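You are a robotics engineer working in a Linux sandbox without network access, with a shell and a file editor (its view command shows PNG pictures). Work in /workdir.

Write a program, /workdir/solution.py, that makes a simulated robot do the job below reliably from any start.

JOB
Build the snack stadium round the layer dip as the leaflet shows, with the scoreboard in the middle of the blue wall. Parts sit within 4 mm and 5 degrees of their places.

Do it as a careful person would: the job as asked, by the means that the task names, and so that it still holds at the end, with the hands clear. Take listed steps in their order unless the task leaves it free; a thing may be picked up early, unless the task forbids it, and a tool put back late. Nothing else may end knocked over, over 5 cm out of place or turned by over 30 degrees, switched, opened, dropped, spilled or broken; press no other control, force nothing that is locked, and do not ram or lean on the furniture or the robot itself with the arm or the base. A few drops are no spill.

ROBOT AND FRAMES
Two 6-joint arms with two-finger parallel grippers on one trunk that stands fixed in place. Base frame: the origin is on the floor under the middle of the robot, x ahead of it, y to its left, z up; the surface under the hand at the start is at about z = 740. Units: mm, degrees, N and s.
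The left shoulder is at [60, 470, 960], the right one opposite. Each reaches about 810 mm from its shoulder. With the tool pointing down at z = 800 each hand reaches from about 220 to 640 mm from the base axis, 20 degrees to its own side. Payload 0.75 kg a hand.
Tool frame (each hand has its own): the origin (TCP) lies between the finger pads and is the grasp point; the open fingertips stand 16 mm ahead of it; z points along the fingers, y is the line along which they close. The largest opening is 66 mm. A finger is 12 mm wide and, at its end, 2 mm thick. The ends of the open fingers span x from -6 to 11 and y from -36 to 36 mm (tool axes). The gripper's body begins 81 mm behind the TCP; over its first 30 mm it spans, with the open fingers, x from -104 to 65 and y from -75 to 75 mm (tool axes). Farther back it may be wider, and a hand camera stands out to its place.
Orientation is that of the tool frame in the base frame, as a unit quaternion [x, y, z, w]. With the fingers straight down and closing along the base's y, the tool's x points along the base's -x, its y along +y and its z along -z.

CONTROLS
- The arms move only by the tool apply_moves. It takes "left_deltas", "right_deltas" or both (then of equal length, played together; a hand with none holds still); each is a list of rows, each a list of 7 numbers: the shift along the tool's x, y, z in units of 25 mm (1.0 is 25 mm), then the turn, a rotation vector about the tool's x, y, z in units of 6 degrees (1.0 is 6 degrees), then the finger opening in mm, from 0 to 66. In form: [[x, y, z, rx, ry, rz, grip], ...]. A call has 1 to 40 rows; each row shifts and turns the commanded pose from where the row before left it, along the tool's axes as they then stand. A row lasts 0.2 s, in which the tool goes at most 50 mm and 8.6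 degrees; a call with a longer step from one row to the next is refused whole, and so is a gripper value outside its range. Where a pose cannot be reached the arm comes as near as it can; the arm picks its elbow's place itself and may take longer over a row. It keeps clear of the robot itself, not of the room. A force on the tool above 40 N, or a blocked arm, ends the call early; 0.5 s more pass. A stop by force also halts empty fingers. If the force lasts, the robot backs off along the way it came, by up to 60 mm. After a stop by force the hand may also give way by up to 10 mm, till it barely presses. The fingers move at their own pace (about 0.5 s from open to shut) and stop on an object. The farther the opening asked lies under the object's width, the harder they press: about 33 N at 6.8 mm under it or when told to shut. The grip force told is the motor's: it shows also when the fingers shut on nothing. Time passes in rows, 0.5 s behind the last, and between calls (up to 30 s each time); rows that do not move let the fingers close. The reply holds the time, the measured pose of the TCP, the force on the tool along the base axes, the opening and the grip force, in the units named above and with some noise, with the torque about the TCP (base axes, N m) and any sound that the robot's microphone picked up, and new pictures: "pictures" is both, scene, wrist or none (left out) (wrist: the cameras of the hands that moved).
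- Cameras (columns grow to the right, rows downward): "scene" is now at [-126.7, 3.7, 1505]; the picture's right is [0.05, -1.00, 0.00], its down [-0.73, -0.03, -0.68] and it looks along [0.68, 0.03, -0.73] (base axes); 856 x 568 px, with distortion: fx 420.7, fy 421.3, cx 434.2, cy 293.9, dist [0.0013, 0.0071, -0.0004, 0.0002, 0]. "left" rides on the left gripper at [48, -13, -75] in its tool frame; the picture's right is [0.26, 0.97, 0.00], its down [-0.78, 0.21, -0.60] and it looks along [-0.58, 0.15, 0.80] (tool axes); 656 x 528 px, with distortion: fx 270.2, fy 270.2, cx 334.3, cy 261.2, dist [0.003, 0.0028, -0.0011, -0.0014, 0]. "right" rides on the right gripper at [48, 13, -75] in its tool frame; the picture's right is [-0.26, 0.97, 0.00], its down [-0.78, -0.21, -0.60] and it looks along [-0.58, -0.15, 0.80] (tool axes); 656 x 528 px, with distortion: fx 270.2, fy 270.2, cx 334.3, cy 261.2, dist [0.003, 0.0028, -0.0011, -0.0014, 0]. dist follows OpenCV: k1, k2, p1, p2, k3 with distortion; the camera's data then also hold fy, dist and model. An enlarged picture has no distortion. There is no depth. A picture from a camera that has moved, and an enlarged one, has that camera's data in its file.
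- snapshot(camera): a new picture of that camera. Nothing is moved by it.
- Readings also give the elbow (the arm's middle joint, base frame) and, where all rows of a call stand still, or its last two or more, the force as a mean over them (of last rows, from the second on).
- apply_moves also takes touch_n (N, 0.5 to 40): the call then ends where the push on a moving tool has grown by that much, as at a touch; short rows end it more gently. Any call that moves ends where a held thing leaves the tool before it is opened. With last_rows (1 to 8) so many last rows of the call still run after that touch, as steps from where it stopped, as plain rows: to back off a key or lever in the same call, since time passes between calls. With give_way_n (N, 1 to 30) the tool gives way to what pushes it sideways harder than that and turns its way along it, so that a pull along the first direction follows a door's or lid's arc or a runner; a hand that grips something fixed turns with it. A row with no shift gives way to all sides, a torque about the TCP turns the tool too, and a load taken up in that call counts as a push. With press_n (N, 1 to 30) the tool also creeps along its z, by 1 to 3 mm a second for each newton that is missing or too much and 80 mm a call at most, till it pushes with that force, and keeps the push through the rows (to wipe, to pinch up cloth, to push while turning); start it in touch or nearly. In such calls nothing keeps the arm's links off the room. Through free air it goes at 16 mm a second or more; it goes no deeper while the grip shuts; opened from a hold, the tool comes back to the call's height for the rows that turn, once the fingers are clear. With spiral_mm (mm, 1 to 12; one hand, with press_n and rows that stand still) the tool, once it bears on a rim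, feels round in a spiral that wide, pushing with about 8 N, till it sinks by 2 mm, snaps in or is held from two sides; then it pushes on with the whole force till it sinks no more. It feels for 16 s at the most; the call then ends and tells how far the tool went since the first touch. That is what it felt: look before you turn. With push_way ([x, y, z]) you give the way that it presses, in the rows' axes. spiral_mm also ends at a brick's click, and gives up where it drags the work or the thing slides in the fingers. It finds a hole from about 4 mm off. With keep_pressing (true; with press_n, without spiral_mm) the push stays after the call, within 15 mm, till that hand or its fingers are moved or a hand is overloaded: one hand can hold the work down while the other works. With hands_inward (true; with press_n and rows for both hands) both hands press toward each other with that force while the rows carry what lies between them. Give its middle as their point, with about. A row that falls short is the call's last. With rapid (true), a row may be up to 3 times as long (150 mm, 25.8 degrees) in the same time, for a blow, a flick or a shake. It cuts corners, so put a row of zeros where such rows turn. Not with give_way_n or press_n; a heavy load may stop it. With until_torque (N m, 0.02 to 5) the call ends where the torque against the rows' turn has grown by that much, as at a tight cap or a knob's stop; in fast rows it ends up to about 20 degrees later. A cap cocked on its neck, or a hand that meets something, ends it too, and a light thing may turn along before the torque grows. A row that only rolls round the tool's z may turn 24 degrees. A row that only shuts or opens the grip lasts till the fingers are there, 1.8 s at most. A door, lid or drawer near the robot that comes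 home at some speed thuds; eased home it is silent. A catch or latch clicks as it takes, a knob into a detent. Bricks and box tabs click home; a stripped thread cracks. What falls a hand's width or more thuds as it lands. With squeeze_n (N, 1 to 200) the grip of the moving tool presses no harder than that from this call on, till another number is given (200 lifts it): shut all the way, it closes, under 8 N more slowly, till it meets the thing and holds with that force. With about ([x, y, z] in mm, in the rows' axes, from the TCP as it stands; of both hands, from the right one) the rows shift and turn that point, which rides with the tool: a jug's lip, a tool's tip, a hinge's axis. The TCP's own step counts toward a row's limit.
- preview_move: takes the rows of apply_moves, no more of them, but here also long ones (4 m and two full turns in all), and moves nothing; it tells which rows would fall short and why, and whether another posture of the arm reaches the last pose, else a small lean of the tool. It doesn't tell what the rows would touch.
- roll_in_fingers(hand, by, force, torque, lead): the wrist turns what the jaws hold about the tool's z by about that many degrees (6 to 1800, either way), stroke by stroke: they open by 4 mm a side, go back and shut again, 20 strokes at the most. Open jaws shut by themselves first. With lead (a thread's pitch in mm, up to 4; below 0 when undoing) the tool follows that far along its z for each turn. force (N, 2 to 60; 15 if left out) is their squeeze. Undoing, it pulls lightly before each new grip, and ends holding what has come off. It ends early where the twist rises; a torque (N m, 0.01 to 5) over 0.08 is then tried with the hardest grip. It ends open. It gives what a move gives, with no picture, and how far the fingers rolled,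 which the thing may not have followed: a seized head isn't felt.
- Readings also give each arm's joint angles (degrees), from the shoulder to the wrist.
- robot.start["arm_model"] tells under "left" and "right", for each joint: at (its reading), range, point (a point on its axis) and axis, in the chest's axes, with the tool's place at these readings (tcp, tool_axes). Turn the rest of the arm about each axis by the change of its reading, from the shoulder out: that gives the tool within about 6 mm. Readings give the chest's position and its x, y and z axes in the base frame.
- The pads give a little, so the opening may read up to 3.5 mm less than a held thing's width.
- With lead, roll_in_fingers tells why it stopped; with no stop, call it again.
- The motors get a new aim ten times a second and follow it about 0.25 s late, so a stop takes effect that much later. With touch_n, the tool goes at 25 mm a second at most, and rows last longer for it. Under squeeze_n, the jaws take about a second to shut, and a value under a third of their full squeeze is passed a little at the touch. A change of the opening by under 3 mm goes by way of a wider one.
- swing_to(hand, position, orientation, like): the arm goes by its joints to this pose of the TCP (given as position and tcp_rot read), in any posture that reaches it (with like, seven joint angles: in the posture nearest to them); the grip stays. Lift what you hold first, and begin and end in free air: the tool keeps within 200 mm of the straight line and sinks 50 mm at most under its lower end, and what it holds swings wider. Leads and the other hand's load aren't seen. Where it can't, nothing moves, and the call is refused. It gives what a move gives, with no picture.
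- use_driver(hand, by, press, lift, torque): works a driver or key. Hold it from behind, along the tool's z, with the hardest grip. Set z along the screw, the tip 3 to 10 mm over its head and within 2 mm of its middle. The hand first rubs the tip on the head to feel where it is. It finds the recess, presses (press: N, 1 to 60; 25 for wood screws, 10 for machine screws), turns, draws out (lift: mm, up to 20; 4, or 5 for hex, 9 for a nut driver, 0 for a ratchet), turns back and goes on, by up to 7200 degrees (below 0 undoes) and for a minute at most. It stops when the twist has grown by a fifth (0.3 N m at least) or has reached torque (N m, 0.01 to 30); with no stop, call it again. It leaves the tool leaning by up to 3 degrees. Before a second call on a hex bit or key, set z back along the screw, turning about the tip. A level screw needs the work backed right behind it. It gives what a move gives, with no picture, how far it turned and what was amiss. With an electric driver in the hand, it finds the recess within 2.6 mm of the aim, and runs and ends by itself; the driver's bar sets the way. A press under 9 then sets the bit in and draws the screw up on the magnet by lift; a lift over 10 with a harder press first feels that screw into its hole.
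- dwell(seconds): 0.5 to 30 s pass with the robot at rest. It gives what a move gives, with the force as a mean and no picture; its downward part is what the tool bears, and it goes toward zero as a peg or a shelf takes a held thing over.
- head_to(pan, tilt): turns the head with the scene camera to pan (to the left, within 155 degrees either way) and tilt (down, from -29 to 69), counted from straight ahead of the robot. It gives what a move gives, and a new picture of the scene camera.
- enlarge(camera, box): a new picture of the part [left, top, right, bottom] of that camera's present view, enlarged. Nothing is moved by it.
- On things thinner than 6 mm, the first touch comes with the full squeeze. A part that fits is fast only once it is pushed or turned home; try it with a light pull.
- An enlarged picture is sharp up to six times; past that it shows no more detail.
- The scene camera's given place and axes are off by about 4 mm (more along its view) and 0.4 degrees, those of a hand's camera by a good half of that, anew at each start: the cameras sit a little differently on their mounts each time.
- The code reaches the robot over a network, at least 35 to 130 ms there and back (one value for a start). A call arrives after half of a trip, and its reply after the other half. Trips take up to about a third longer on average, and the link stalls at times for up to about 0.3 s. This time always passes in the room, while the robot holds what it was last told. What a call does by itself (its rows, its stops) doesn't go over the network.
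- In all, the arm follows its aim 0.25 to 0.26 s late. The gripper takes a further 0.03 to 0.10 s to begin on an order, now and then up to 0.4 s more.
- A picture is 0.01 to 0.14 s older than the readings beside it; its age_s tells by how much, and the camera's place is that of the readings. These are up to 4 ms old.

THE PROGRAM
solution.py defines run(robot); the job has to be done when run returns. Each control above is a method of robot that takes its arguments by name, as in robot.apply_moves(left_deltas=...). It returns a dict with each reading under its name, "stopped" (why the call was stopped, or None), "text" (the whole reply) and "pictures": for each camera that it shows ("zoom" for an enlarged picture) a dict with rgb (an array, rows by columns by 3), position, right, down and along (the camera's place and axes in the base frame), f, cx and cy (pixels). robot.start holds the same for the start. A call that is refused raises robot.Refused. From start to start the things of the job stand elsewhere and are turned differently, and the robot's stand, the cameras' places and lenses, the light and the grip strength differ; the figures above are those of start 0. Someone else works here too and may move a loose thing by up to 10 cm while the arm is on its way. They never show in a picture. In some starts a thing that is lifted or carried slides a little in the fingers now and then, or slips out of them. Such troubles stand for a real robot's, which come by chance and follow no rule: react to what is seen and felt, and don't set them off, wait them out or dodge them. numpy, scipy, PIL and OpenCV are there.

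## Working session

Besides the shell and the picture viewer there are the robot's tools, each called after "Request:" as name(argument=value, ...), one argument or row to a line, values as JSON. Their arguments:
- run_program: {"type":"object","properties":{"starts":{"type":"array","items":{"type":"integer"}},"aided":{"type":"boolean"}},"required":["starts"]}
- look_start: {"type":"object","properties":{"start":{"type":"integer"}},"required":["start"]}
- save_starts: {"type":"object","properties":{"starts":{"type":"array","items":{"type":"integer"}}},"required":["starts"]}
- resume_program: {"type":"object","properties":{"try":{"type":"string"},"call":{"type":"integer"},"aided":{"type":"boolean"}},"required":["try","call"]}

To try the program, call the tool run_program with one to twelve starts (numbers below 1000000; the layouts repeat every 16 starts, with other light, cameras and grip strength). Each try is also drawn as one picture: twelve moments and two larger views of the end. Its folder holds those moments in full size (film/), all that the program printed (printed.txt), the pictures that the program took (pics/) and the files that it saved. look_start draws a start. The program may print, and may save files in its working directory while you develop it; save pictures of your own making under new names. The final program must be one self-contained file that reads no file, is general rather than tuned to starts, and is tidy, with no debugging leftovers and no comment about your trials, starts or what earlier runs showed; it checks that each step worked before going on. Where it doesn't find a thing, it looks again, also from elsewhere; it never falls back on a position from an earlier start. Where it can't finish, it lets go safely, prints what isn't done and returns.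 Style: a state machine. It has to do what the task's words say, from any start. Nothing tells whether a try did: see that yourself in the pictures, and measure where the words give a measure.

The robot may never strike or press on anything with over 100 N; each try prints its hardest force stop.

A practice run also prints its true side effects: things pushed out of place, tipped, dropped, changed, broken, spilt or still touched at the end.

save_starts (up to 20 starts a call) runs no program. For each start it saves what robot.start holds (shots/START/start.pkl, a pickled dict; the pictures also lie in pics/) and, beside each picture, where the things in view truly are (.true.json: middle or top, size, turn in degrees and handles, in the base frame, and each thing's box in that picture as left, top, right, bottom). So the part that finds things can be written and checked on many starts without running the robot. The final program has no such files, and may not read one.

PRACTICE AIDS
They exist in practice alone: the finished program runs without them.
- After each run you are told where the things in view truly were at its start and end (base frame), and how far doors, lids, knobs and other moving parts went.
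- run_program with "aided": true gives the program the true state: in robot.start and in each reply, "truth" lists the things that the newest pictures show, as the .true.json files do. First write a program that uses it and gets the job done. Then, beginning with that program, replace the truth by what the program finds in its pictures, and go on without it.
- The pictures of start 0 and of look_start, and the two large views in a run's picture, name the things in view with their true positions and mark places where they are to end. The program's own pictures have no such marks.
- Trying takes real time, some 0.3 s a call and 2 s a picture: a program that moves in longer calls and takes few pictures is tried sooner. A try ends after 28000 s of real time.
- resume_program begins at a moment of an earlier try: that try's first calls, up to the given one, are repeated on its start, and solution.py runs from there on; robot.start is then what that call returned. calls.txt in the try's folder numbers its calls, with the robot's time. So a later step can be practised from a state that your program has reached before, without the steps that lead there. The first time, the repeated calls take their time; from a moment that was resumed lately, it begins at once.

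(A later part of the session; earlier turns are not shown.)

View /workdir/runs/002_start0/film.png

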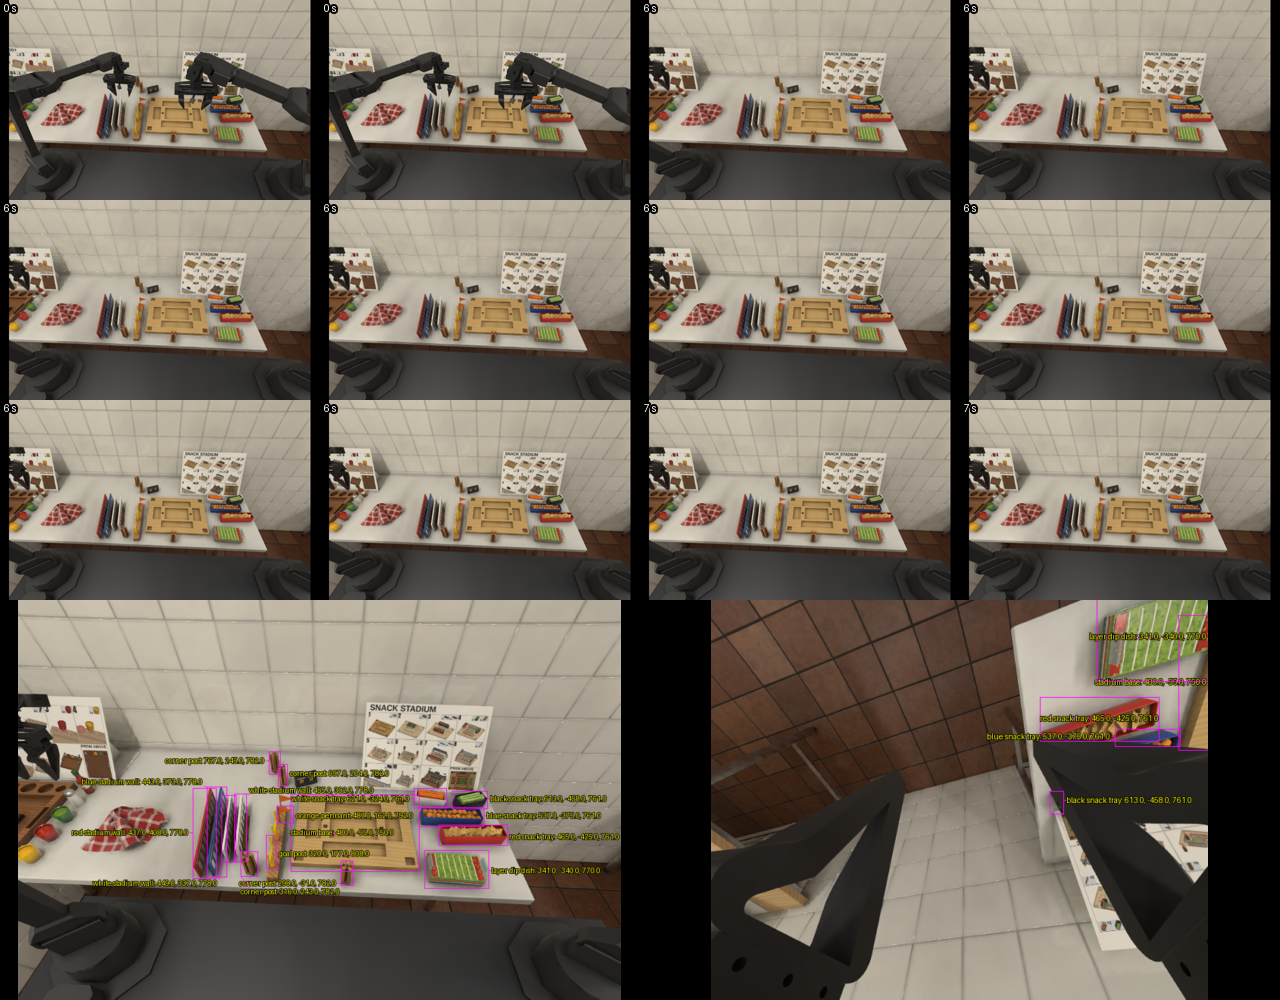

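View /workdir/runs/002_start0/pics/005_zoom.png

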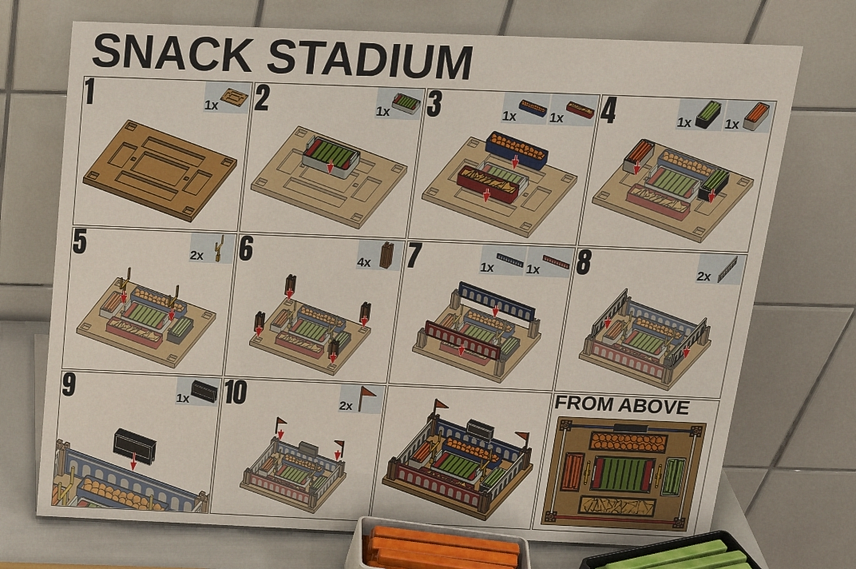

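```bash
cd /workdir; python3 -c "
import cv2, numpy as np
ims=[cv2.imread(f'runs/002_start0/pics/{i:03d}_zoom.png') for i in range(6,12)]
cv2.imwrite('v/a.png',np.vstack([np.hstack(ims[0:2]),np.hstack(ims[2:4]),np.hstack(ims[4:6])]))
"
```

```text
(no output)
```

View /workdir/v/a.png

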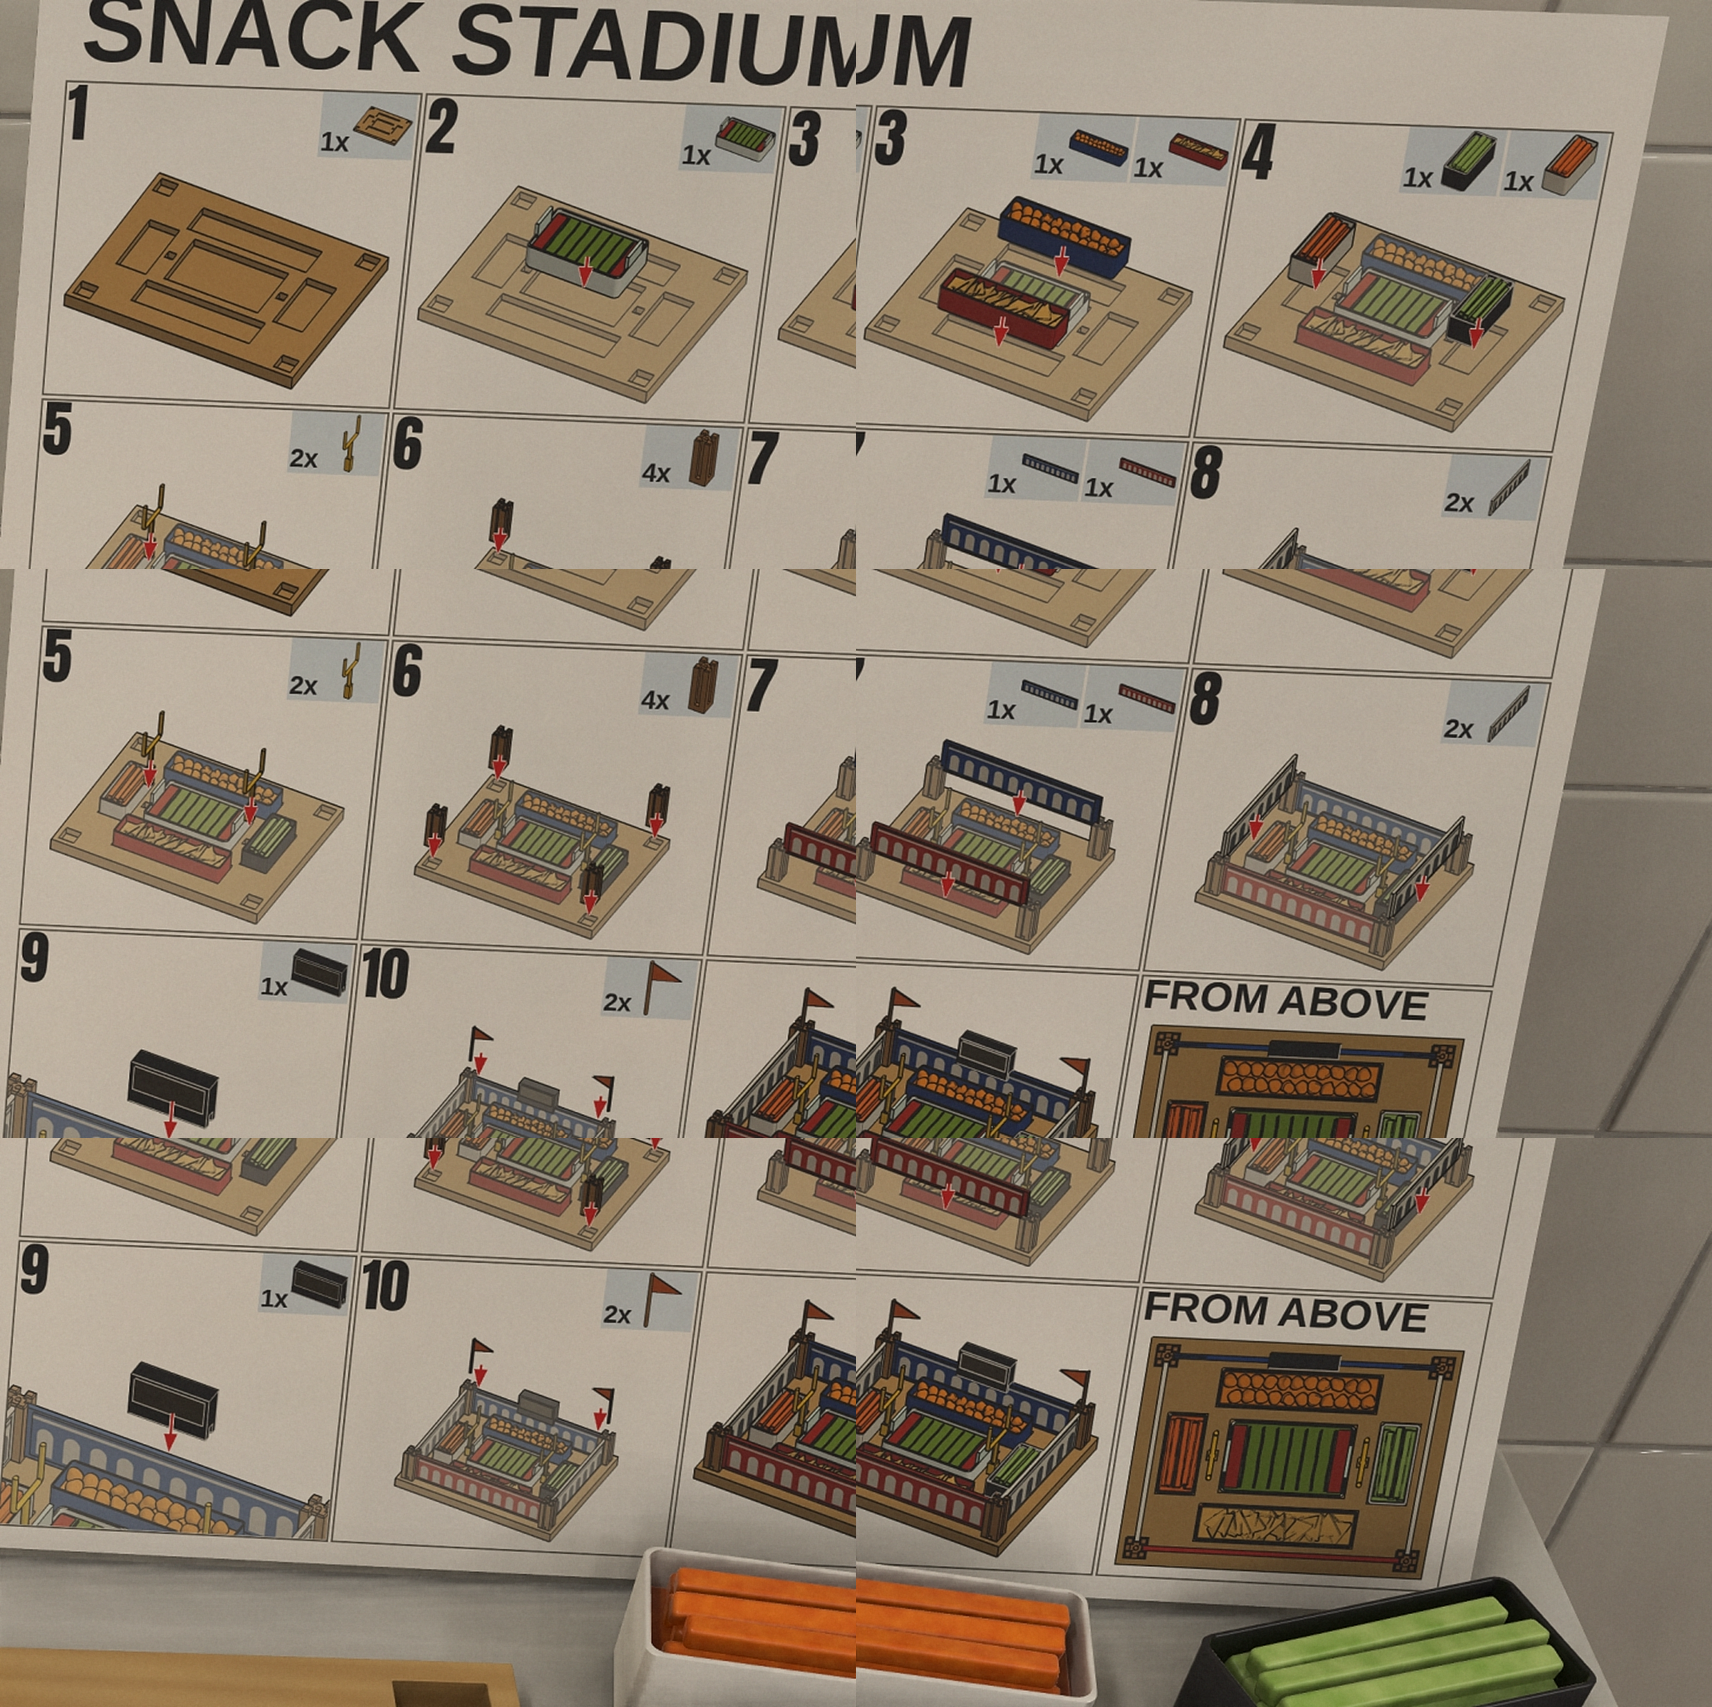

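```bash
cd /workdir; python3 -c "
import cv2, numpy as np
ims=[cv2.imread(f'runs/002_start0/pics/{i:03d}_zoom.png') for i in range(12,18)]
cv2.imwrite('v/a.png',np.vstack([np.hstack(ims[0:2]),np.hstack(ims[2:4]),np.hstack(ims[4:6])]))
"
```

```text
(no output)
```

View /workdir/v/a.png

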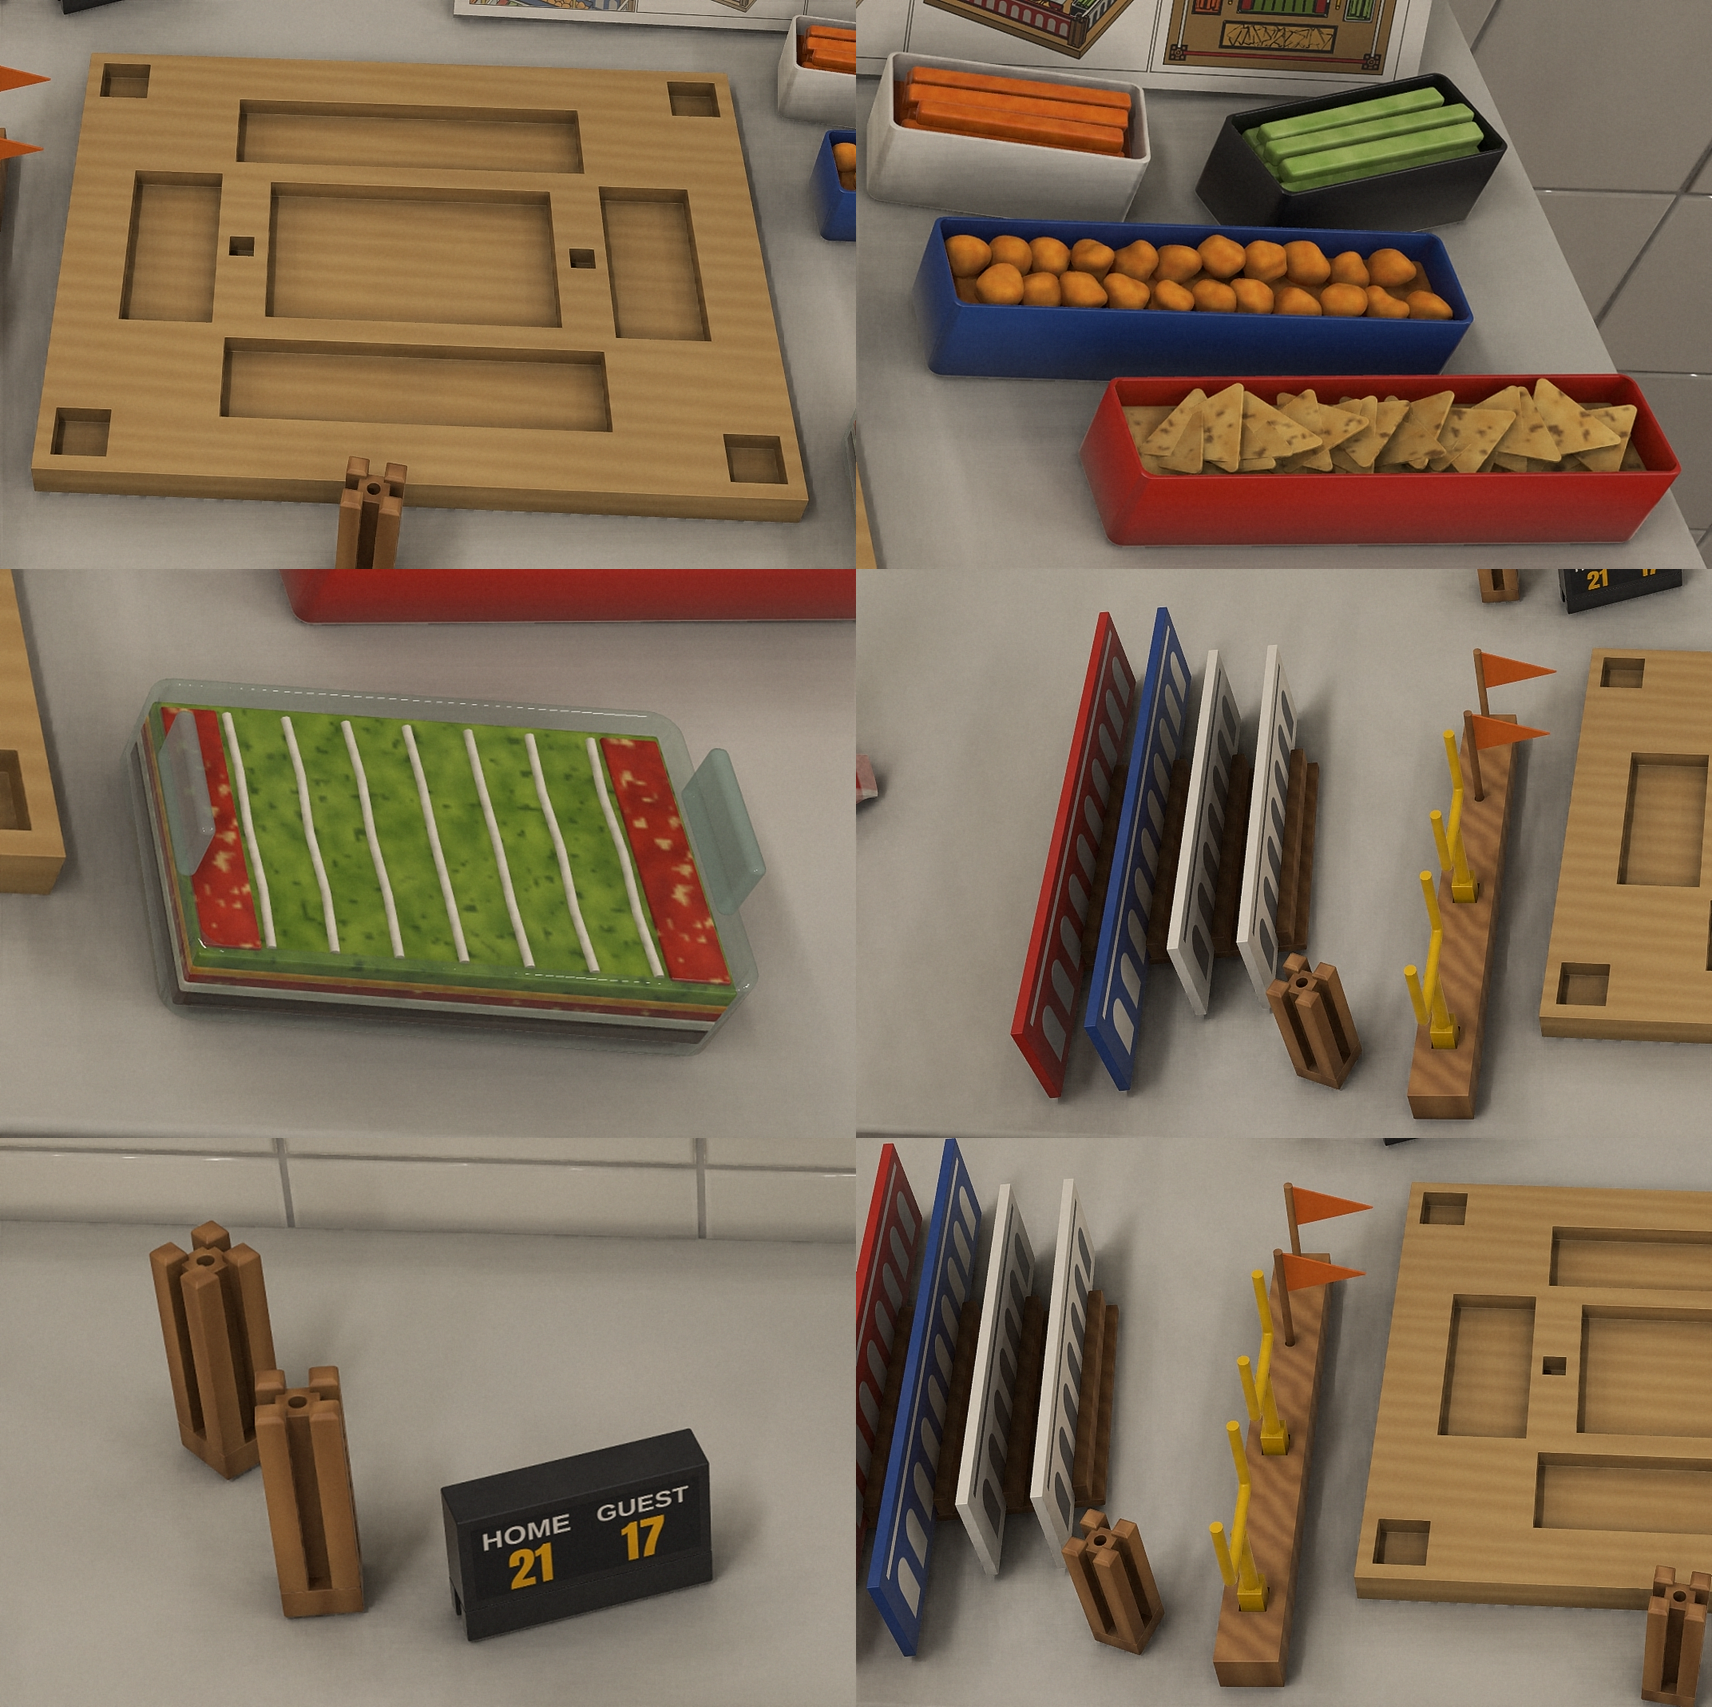

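```bash
cd /workdir; cat > lay.py <<'EOF'
import json,pickle,numpy as np
sizes={}
for i in range(16):
    th={}
    for c in ('scene','left','right'):
        for t in json.load(open(f'shots/{i}/pics/000_{c}.true.json'))['things']:
            th[(t['name'],tuple(t['centre']))]=t
            sizes.setdefault(t['name'],set()).add(tuple(t['size']))
    s=pickle.load(open(f'shots/{i}/start.pkl','rb'))
    print(i,s['chest position'],s['head pan, tilt'],s['pictures']['scene']['position'],s['pictures']['scene']['f'],s['pictures']['left']['f'],s['arm_model']['left']['point'][1],s['arm_model']['right']['point'][1])
    o=[]
    for (n,c),t in sorted(th.items()):
        o.append(f"{n.replace(' stadium','').replace(' snack','').replace('corner ','').replace('layer dip ','').replace('orange ','')}({c[0]:.0f},{c[1]:.0f},{t['yaw']:.0f})"+(f"z{c[2]}" if 'base' in n else ''))
    print('   ',' '.join(o))
print(sizes)
EOF
python3 lay.py
```

```text
0 [-0.1, -0.1, 960.0] [2.7, 47.2] [-126.7    3.7 1505. ] 420.7 270.2 [60.0, 470.0, 0.0] [60.0, -470.0, 0.0]
    black tray(613,-458,-72) blue tray(537,-375,-90) blue wall(443,373,10) post(298,-31,171) post(316,243,163) post(697,204,99) post(767,245,46) goal post(320,177,-88) dish(341,-340,-92) pennant(487,162,-87) red tray(465,-425,-87) red wall(437,408,10) stadium base(480,-55,-90)z750.0 white tray(621,-324,-99) white wall(449,337,10) white wall(455,302,10)
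1 [0.1, 0.0, 960.0] [14.3, 47.4] [-129.4   19.8 1504.7] 428.5 270.2 [60.0, 470.0, 0.0] [60.0, -470.0, 0.0]
    black tray(610,-356,-95) blue tray(530,-279,-88) blue wall(452,500,-10) post(444,347,-82) post(640,429,-179) post(661,142,45) post(733,180,33) goal post(378,279,-90) dish(337,-281,-84) pennant(544,257,-90) red tray(446,-263,-89) red wall(458,535,-10) stadium base(480,45,-90)z750.0 white tray(613,-233,-93) white wall(439,429,-10) white wall(445,464,-10)
2 [0.0, 0.0, 960.0] [-7.3, 42.4] [-123.5  -10.8 1511.9] 366.1 270.2 [60.0, 470.0, 0.0] [60.0, -470.0, 0.0]
    black tray(628,-453,-87) blue tray(552,-374,-92) blue wall(488,408,-12) post(297,171,-7) post(325,284,52) post(609,262,-139) post(658,158,89) goal post(365,198,-91) dish(344,-410,90) pennant(530,172,-91) red tray(463,-395,-95) red wall(495,443,-12) stadium base(484,-67,-88)z750.0 white tray(619,-333,-92) white wall(473,338,-12) white wall(481,373,-12)
3 [-0.1, -0.0, 960.0] [-0.7, 44.7] [-1.2450e+02 -1.0000e+00  1.5087e+03] 442.0 270.2 [60.0, 470.0, 0.0] [60.0, -470.0, 0.0]
    black tray(603,-406,-91) blue tray(535,-371,-89) blue wall(497,432,-3) post(292,87,-38) post(315,246,-7) post(341,517,139) post(695,210,-41) goal post(396,226,-88) dish(341,-371,-82) pennant(563,210,-88) red tray(458,-330,-97) red wall(499,468,-3) stadium base(480,-22,-91)z750.0 white tray(616,-275,-90) white wall(493,360,-3) white wall(495,396,-3)
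4 [0.1, 0.1, 960.0] [-6.8, 53.0] [-132.6   -8.8 1497.2] 428.0 270.2 [60.0, 470.0, 0.0] [60.0, -470.0, 0.0]
    black tray(617,-574,-89) blue tray(531,-540,99) blue wall(479,273,5) post(289,11,-33) post(336,180,-64) post(540,428,122) post(715,139,-52) goal post(320,88,-91) dish(352,-537,-104) pennant(485,63,-91) red tray(458,-475,-90) red wall(475,309,5) stadium base(480,-160,-89)z750.0 white tray(611,-417,-92) white wall(482,237,5) white wall(485,201,5)
5 [0.0, 0.1, 960.0] [3.5, 54.4] [-133.6    4.5 1495.4] 420.9 270.2 [60.0, 470.0, 0.0] [60.0, -470.0, 0.0]
    black tray(616,-455,-100) blue tray(525,-398,-89) blue wall(438,356,-8) post(301,36,-65) post(397,460,-115) post(561,503,-91) post(622,190,39) goal post(320,177,-86) dish(357,-399,-75) pennant(487,165,-86) red tray(458,-375,-90) red wall(443,391,-8) stadium base(480,-55,-90)z750.0 white tray(604,-325,-87) white wall(428,284,-8) white wall(433,320,-8)
6 [0.0, -0.1, 959.9] [1.7, 41.8] [-122.4    2.5 1512.8] 353.6 270.2 [60.0, 470.0, 0.0] [60.0, -470.0, 0.0]
    black tray(612,-374,-87) blue tray(532,-323,-91) blue wall(515,472,-10) post(310,347,79) post(352,408,27) post(384,599,-148) post(674,131,6) goal post(386,291,-92) dish(348,-341,84) pennant(551,262,-92) red tray(464,-325,-91) red wall(522,508,-10) stadium base(445,32,-88)z750.0 white tray(616,-225,-90) white wall(502,402,-10) white wall(509,437,-10)
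7 [0.0, -0.1, 960.0] [5.0, 59.4] [-139.3    5.9 1489.2] 391.1 270.2 [60.0, 470.0, 0.0] [60.0, -470.0, 0.0]
    black tray(570,-415,-90) blue tray(495,-314,-88) blue wall(436,410,1) post(286,269,-94) post(415,535,174) post(563,291,-97) post(728,247,-171) goal post(386,210,-82) dish(320,-306,-89) pennant(554,211,-82) red tray(423,-359,-90) red wall(436,446,1) stadium base(430,-5,-90)z750.0 white tray(569,-284,-96) white wall(437,374,1) white wall(438,338,1)
8 [-0.0, -0.0, 960.0] [-3.7, 43.4] [-123.7   -5.3 1510.5] 418.7 270.2 [60.0, 470.0, 0.0] [60.0, -470.0, 0.0]
    black tray(615,-475,-83) blue tray(539,-386,-88) blue wall(464,360,4) post(290,2,7) post(466,496,-132) post(528,491,-1) post(657,138,-16) goal post(357,227,-98) dish(346,-386,-84) pennant(519,182,-98) red tray(460,-367,-98) red wall(461,396,4) stadium base(480,-55,-90)z750.0 white tray(616,-328,-91) white wall(466,324,4) white wall(468,288,4)
9 [0.1, -0.0, 959.9] [7.6, 56.7] [-136.6    9.3 1492.5] 377.6 270.2 [60.0, 470.0, 0.0] [60.0, -470.0, 0.0]
    black tray(618,-451,-88) blue tray(532,-390,-88) blue wall(499,366,-3) post(296,-32,88) post(310,58,99) post(327,270,-80) post(527,498,-15) goal post(324,188,-91) dish(357,-345,-89) pennant(490,161,-91) red tray(461,-431,-91) red wall(501,402,-3) stadium base(499,-63,-92)z750.0 white tray(603,-333,-90) white wall(496,294,-3) white wall(497,330,-3)
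10 [0.0, -0.1, 960.0] [1.9, 56.4] [-135.8    2.3 1492.8] 416.7 270.2 [60.0, 470.0, 0.0] [60.0, -470.0, 0.0]
    black tray(620,-454,-92) blue tray(517,-410,-88) blue wall(559,361,-10) post(310,80,-157) post(319,254,128) post(375,243,62) post(681,-41,59) goal post(375,186,-92) dish(342,-410,87) pennant(540,159,-92) red tray(443,-398,-87) red wall(566,397,-10) stadium base(490,-69,-90)z750.0 white tray(603,-324,-94) white wall(546,291,-10) white wall(553,326,-10)
11 [0.0, 0.0, 960.2] [6.1, 58.1] [-138.     7.4 1490.8] 387.2 270.2 [60.0, 470.0, 0.0] [60.0, -470.0, 0.0]
    black tray(624,-463,-90) blue tray(537,-375,-90) blue wall(499,376,-8) post(340,289,102) post(419,478,137) post(620,250,-3) post(683,58,-76) goal post(370,179,-90) dish(326,-375,-90) pennant(536,157,-90) red tray(446,-355,-109) red wall(505,412,-8) stadium base(480,-55,-90)z750.0 white tray(620,-330,-87) white wall(489,305,-8) white wall(494,341,-8)
12 [0.0, -0.1, 959.9] [1.2, 49.9] [-129.1    1.6 1501.3] 424.3 270.2 [60.0, 470.0, 0.0] [60.0, -470.0, 0.0]
    black tray(627,-473,-85) blue tray(537,-375,-90) blue wall(450,387,0) post(288,145,155) post(411,254,-127) post(416,530,99) post(627,234,9) goal post(391,181,-90) dish(350,-372,-95) pennant(557,158,-90) red tray(466,-395,-85) red wall(450,423,0) stadium base(493,-59,-89)z750.0 white tray(614,-331,-103) white wall(450,315,0) white wall(450,351,0)
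13 [0.1, -0.1, 960.0] [-3.4, 55.6] [-134.9   -4.3 1493.9] 361.6 270.2 [60.0, 470.0, 0.0] [60.0, -470.0, 0.0]
    black tray(613,-457,-89) blue tray(539,-390,-88) blue wall(485,328,-17) post(313,121,-32) post(314,-74,-159) post(598,500,55) post(702,243,90) goal post(370,179,-90) dish(365,-345,-92) pennant(536,156,-90) red tray(390,-499,3) red wall(495,362,-17) stadium base(503,-67,-90)z750.0 white tray(605,-329,-89) white wall(464,259,-17) white wall(474,293,-17)
14 [0.1, -0.1, 960.0] [6.6, 46.4] [-126.5    9.2 1506.2] 401.5 270.2 [60.0, 470.0, 0.0] [60.0, -470.0, 0.0]
    black tray(567,-422,-91) blue tray(487,-325,-90) blue wall(488,401,-13) post(299,305,80) post(302,450,-61) post(337,543,57) post(607,98,131) goal post(293,237,-87) dish(312,-339,-83) pennant(460,222,-87) red tray(422,-344,-89) red wall(496,436,-13) stadium base(426,-12,-91)z750.0 white tray(556,-282,-96) white wall(471,331,-13) white wall(480,366,-13)
15 [0.0, 0.0, 960.0] [0.0, 48.0] [-127.4    0.  1503.9] 425.7 270.2 [60.0, 470.0, 0.0] [60.0, -470.0, 0.0]
    black tray(668,-385,-104) blue tray(587,-325,-90) blue wall(556,436,-4) post(351,164,100) post(358,272,61) post(441,536,-134) post(717,132,84) goal post(437,240,-92) dish(408,-326,81) pennant(602,211,-92) red tray(521,-333,-91) red wall(558,472,-4) stadium base(530,-5,-90)z750.0 white tray(669,-258,-78) white wall(551,365,-4) white wall(554,400,-4)
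{'stadium base': {(370.0, 284.0, 21.0)}, 'layer dip dish': {(150.0, 90.0, 60.0)}, 'red snack tray': {(190.0, 46.0, 42.0)}, 'blue snack tray': {(190.0, 46.0, 42.0)}, 'white snack tray': {(100.0, 46.0, 42.0)}, 'black snack tray': {(100.0, 46.0, 42.0)}, 'red stadium wall': {(310.0, 6.0, 65.0)}, 'blue stadium wall': {(310.0, 6.0, 65.0)}, 'white stadium wall': {(224.0, 6.0, 65.0)}, 'corner post': {(26.0, 26.0, 84.0)}, 'goal post': {(12.0, 62.0, 125.0)}, 'orange pennant': {(48.0, 5.0, 95.0)}}
```

```bash
cd /workdir; mkdir -p dev; cat > dev/explib.py <<'EOF'
import numpy as np, json, pickle, time
from scipy.spatial.transform import Rotation as Rot
np.set_printoptions(precision=2,suppress=True,linewidth=200)
def rows_to(p0,R0,p1,R1,grip,step=40,rstep=8):
    rv=Rot.from_matrix(R0.T@R1).as_rotvec()
    n=int(max(1,np.ceil(np.linalg.norm(p1-p0)/step),np.ceil(np.degrees(np.linalg.norm(rv))/rstep)))
    rows=[];R=R0
    for i in range(n):
        d=R.T@((p1-p0)/n)
        rows.append([float(x) for x in list(d/25)+list(np.degrees(rv/n)/6)+[grip]])
        R=R@Rot.from_rotvec(rv/n).as_matrix()
    return rows
def pose(r,h):
    return np.array(r[h+'_position']),Rot.from_quat(r[h+'_tcp_rot']).as_matrix()
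def down(yaw,tilt=0,roll=0):
    return Rot.from_euler('z',yaw,degrees=True).as_matrix()@Rot.from_euler('y',-tilt,degrees=True).as_matrix()@Rot.from_euler('x',roll,degrees=True).as_matrix()@np.diag([-1.,1,-1])
def proj(c,P):
    d=np.array(P)-c['position']
    return c['cx']+c['f']*d@c['right']/(d@c['along']), c['cy']+c['f']*d@c['down']/(d@c['along'])
class B:
    def __init__(s,robot):
        s.robot=robot; s.r=robot.start; s.cmd={h:pose(s.r,h) for h in('left','right')}; s.g={'left':66,'right':66}; s.log=[]
    def keep(s,r,tag):
        s.r=r
        d={k:v for k,v in r.items() if k!='pictures'}; d['tag']=tag; d['cmd']=dict(s.cmd)
        d['pictures']={k:dict(v) for k,v in r.get('pictures',{}).items()}
        s.log.append(d)
    def go(s,h,p,R=None,g=None,tag='',hold=0,step=40,**kw):
        p=np.array(p,float); R=s.cmd[h][1] if R is None else R
        if g is not None: s.g[h]=g
        rows=rows_to(*s.cmd[h],p,R,s.g[h],step=step)+[[0]*6+[s.g[h]]]*hold
        r=s.robot.apply_moves(**{h+'_deltas':rows},**kw); s.cmd[h]=(p,R); s.keep(r,tag)
        q,Q=pose(r,h)
        print(tag,h,'t',r['time'],'cmd',p,'err',q-p,np.degrees(Rot.from_matrix(Q@R.T).as_rotvec()),'F',r[h+'_wrist_force'],'q',r[h+'_joint angles'],'w',r[h+'_gripper_width'],r['stopped'] or '')
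        return r
    def snap(s,c,tag=''):
        r=s.robot.snapshot(camera=c); s.keep({**s.r,**r},tag); return r['pictures'][c]
    def zoom(s,c,box,tag=''):
        r=s.robot.enlarge(camera=c,box=[int(b) for b in box]); s.keep({**s.r,**r},tag); return r['pictures']['zoom']
    def save(s):
        pickle.dump((s.robot.start,s.log),open('log.pkl','wb'))
EOF
cat > dev/e1.py <<'EOF'
def run(robot):
    b=B(robot)
    b.go('left',[330,640,1100.],down(0))
    h='right'
    P=np.array([440,-150,900.])
    b.go(h,P,down(0),tag='go')
    for i in range(3): b.go(h,P,tag='zero')
    r=robot.dwell(seconds=5); print('dwell',np.array(r[h+'_position'])-P, r['text'])
    r=robot.dwell(seconds=20); print('dwell',np.array(r[h+'_position'])-P)
    for ax in range(3):
        for sg in [1]*7+[-1]*14+[1]*7:
            P=P.copy(); P[ax]+=sg*1.5
            b.go(h,P,tag=f'ax{ax}')
    a=0
    for sg in [1]*4+[-1]*8:
        a+=sg*0.7
        b.go(h,P,down(a),tag='yaw')
    b.save()
EOF
cat dev/explib.py dev/e1.py > solution.py
```

```text
(no output)
```

Request:
run_program(
  starts=[0],
)

```text
start 0: the program ran to its end; ended at 107 s after 103 calls; force stops 0; side effects: none; picture: runs/003_start0/film.png
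truly, at the start (base frame, mm): stadium base middle [480.0, -55.0, 750.0], turned -90.0 degrees; layer dip dish middle [341.0, -340.0, 770.0], turned -92.0 degrees; red snack tray middle [465.0, -425.0, 761.0], turned -87.0 degrees; blue snack tray middle [537.0, -375.0, 761.0], turned -90.0 degrees; white snack tray middle [621.0, -324.0, 761.0], turned -99.0 degrees; black snack tray middle [613.0, -458.0, 761.0], turned -72.0 degrees; red stadium wall middle [437.0, 408.0, 778.0], turned 10.0 degrees; blue stadium wall middle [443.0, 373.0, 778.0], turned 10.0 degrees; white stadium wall middle [449.0, 337.0, 778.0], turned 10.0 degrees; white stadium wall middle [455.0, 302.0, 778.0], turned 10.0 degrees; corner post middle [298.0, -31.0, 782.0], turned 171.0 degrees; corner post middle [767.0, 245.0, 782.0], turned 46.0 degrees; corner post middle [697.0, 204.0, 782.0], turned 99.0 degrees; corner post middle [316.0, 243.0, 782.0], turned 163.0 degrees; goal post middle [320.0, 177.0, 808.0], turned -88.0 degrees; orange pennant middle [487.0, 162.0, 792.0], turned -87.0 degrees
truly, at the end (base frame, mm): stadium base middle [480.0, -55.0, 750.0], turned -90.0 degrees; layer dip dish middle [341.0, -340.0, 770.0], turned -92.0 degrees; red snack tray middle [465.0, -425.0, 761.0], turned -87.0 degrees; blue snack tray middle [537.0, -375.0, 761.0], turned -90.0 degrees; white snack tray middle [621.0, -324.0, 761.0], turned -99.0 degrees; black snack tray middle [613.0, -458.0, 761.0], turned -72.0 degrees; red stadium wall middle [437.0, 408.0, 778.0], turned 10.0 degrees; blue stadium wall middle [443.0, 373.0, 778.0], turned 10.0 degrees; white stadium wall middle [449.0, 337.0, 778.0], turned 10.0 degrees; white stadium wall middle [455.0, 302.0,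 778.0], turned 10.0 degrees; corner post middle [298.0, -31.0, 782.0], turned 171.0 degrees; corner post middle [767.0, 245.0, 782.0], turned 46.0 degrees; corner post middle [697.0, 204.0, 782.0], turned 99.0 degrees; corner post middle [316.0, 243.0, 782.0], turned 163.0 degrees; goal post middle [320.0, 177.0, 808.0], turned -88.0 degrees; orange pennant middle [487.0, 162.0, 792.0], turned -87.0 degrees
40.0, 32.1, 0.0, 74.8, 0.5, 73.1, 40.0] w 66.0 
ax2 right t 95.5 cmd [ 440.  -150.   895.5] err [-0.5  0.2 -0.4] [ 0.23  0.46 -0.23] F [-7.8, -7.1, -0.8] q [40.0, 32.1, 0.0, 74.8, 0.5, 73.2, 40.0] w 66.0 
ax2 right t 96.3 cmd [ 440. -150.  897.] err [-0.9 -0.1 -1.2] [ 0.11  0.46 -0.23] F [-10.5, -8.1, -2.9] q [40.0, 32.2, 0.0, 74.7, 0.5, 73.6, 40.0] w 66.0 
ax2 right t 97.0 cmd [ 440.  -150.   898.5] err [-1.1  0.  -2.3] [ 0.11  0.57 -0.23] F [-10.9, -8.3, -3.2] q [40.0, 32.2, 0.0, 74.5, 0.5, 73.7, 40.0] w 66.0 
ax2 right t 97.8 cmd [ 440. -150.  900.] err [-1.3 -0.2 -3.7] [ 0.    0.57 -0.23] F [-7.8, -5.2, -3.3] q [40.0, 32.2, 0.0, 74.5, 0.5, 73.9, 40.0] w 66.0 
yaw right t 98.5 cmd [ 440. -150.  900.] err [-1.8 -0.4 -3.3] [-0.    0.8  -0.24] F [-1.0, -0.4, -0.7] q [40.0, 32.2, 0.0, 74.5, 0.5, 74.0, 39.3] w 66.0 
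yaw right t 99.3 cmd [ 440. -150.  900.] err [-0.6  0.5 -3.5] [ 0.22  0.46 -0.48] F [5.7, 3.3, 0.3] q [40.0, 32.2, 0.0, 74.5, 0.5, 73.6, 38.9] w 66.0 
yaw right t 100.1 cmd [ 440. -150.  900.] err [-1.6 -0.5 -3.6] [-0.01  0.8  -0.5 ] F [-5.3, -3.8, -2.4] q [40.0, 32.2, 0.0, 74.5, 0.5, 74.0, 38.2] w 66.0 
yaw right t 100.8 cmd [ 440. -150.  900.] err [-0.9  0.1 -3.3] [ 0.1   0.58 -0.51] F [5.2, 3.8, 1.0] q [40.0, 32.2, 0.0, 74.5, 0.5, 73.8, 37.5] w 66.0 
yaw right t 101.6 cmd [ 440. -150.  900.] err [-1.2  0.2 -3.3] [0.22 0.58 0.19] F [-2.9, -1.9, -1.5] q [40.0, 32.1, 0.0, 74.5, 0.6, 73.8, 37.5] w 66.0 
yaw right t 102.4 cmd [ 440. -150.  900.] err [-1.3  0.5 -3.2] [0.22 0.69 0.2 ] F [-0.3, -0.7, -0.5] q [40.0, 32.1, 0.0, 74.5, 0.7, 73.8, 38.1] w 66.0 
yaw right t 103.1 cmd [ 440. -150.  900.] err [-2.2 -0.5 -2.9] [-0.12  1.03 -0.13] F [-5.3, -3.9, -1.7] q [40.0, 32.1, 0.0, 74.4, 0.6, 74.3, 39.2] w 66.0 
yaw right t 103.9 cmd [ 440. -150.  900.] err [-1.2  0.3 -3.2] [0.11 0.69 0.11] F [4.2, 3.9, 2.1] q [40.0, 32.1, 0.0, 74.4, 0.6, 73.9, 39.6] w 66.0 
yaw right t 104.7 cmd [ 440. -150.  900.] err [-1.3  0.5 -3.2] [0.23 0.69 0.13] F [-0.6, -1.3, -0.6] q [40.0, 32.1, 0.0, 74.4, 0.7, 73.9, 40.3] w 66.0 
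yaw right t 105.5 cmd [ 440. -150.  900.] err [-0.7 -0.2 -3.2] [ 0.01  0.46 -0.32] F [0.2, 0.5, 0.5] q [40.0, 32.1, 0.0, 74.4, 0.4, 73.9, 41.5] w 66.0 
yaw right t 106.3 cmd [ 440. -150.  900.] err [-1.2  0.4 -3.1] [0.24 0.68 0.38] F [-0.8, -0.7, -0.6] q [40.0, 32.1, 0.0, 74.4, 0.6, 73.9, 41.5] w 66.0 
yaw right t 107.1 cmd [ 440. -150.  900.] err [-1.3  0.6 -3.1] [0.25 0.68 0.28] F [-1.2, -0.4, -1.1] q [40.0, 32.1, 0.0, 74.4, 0.7, 73.9, 42.2] w 66.0
```

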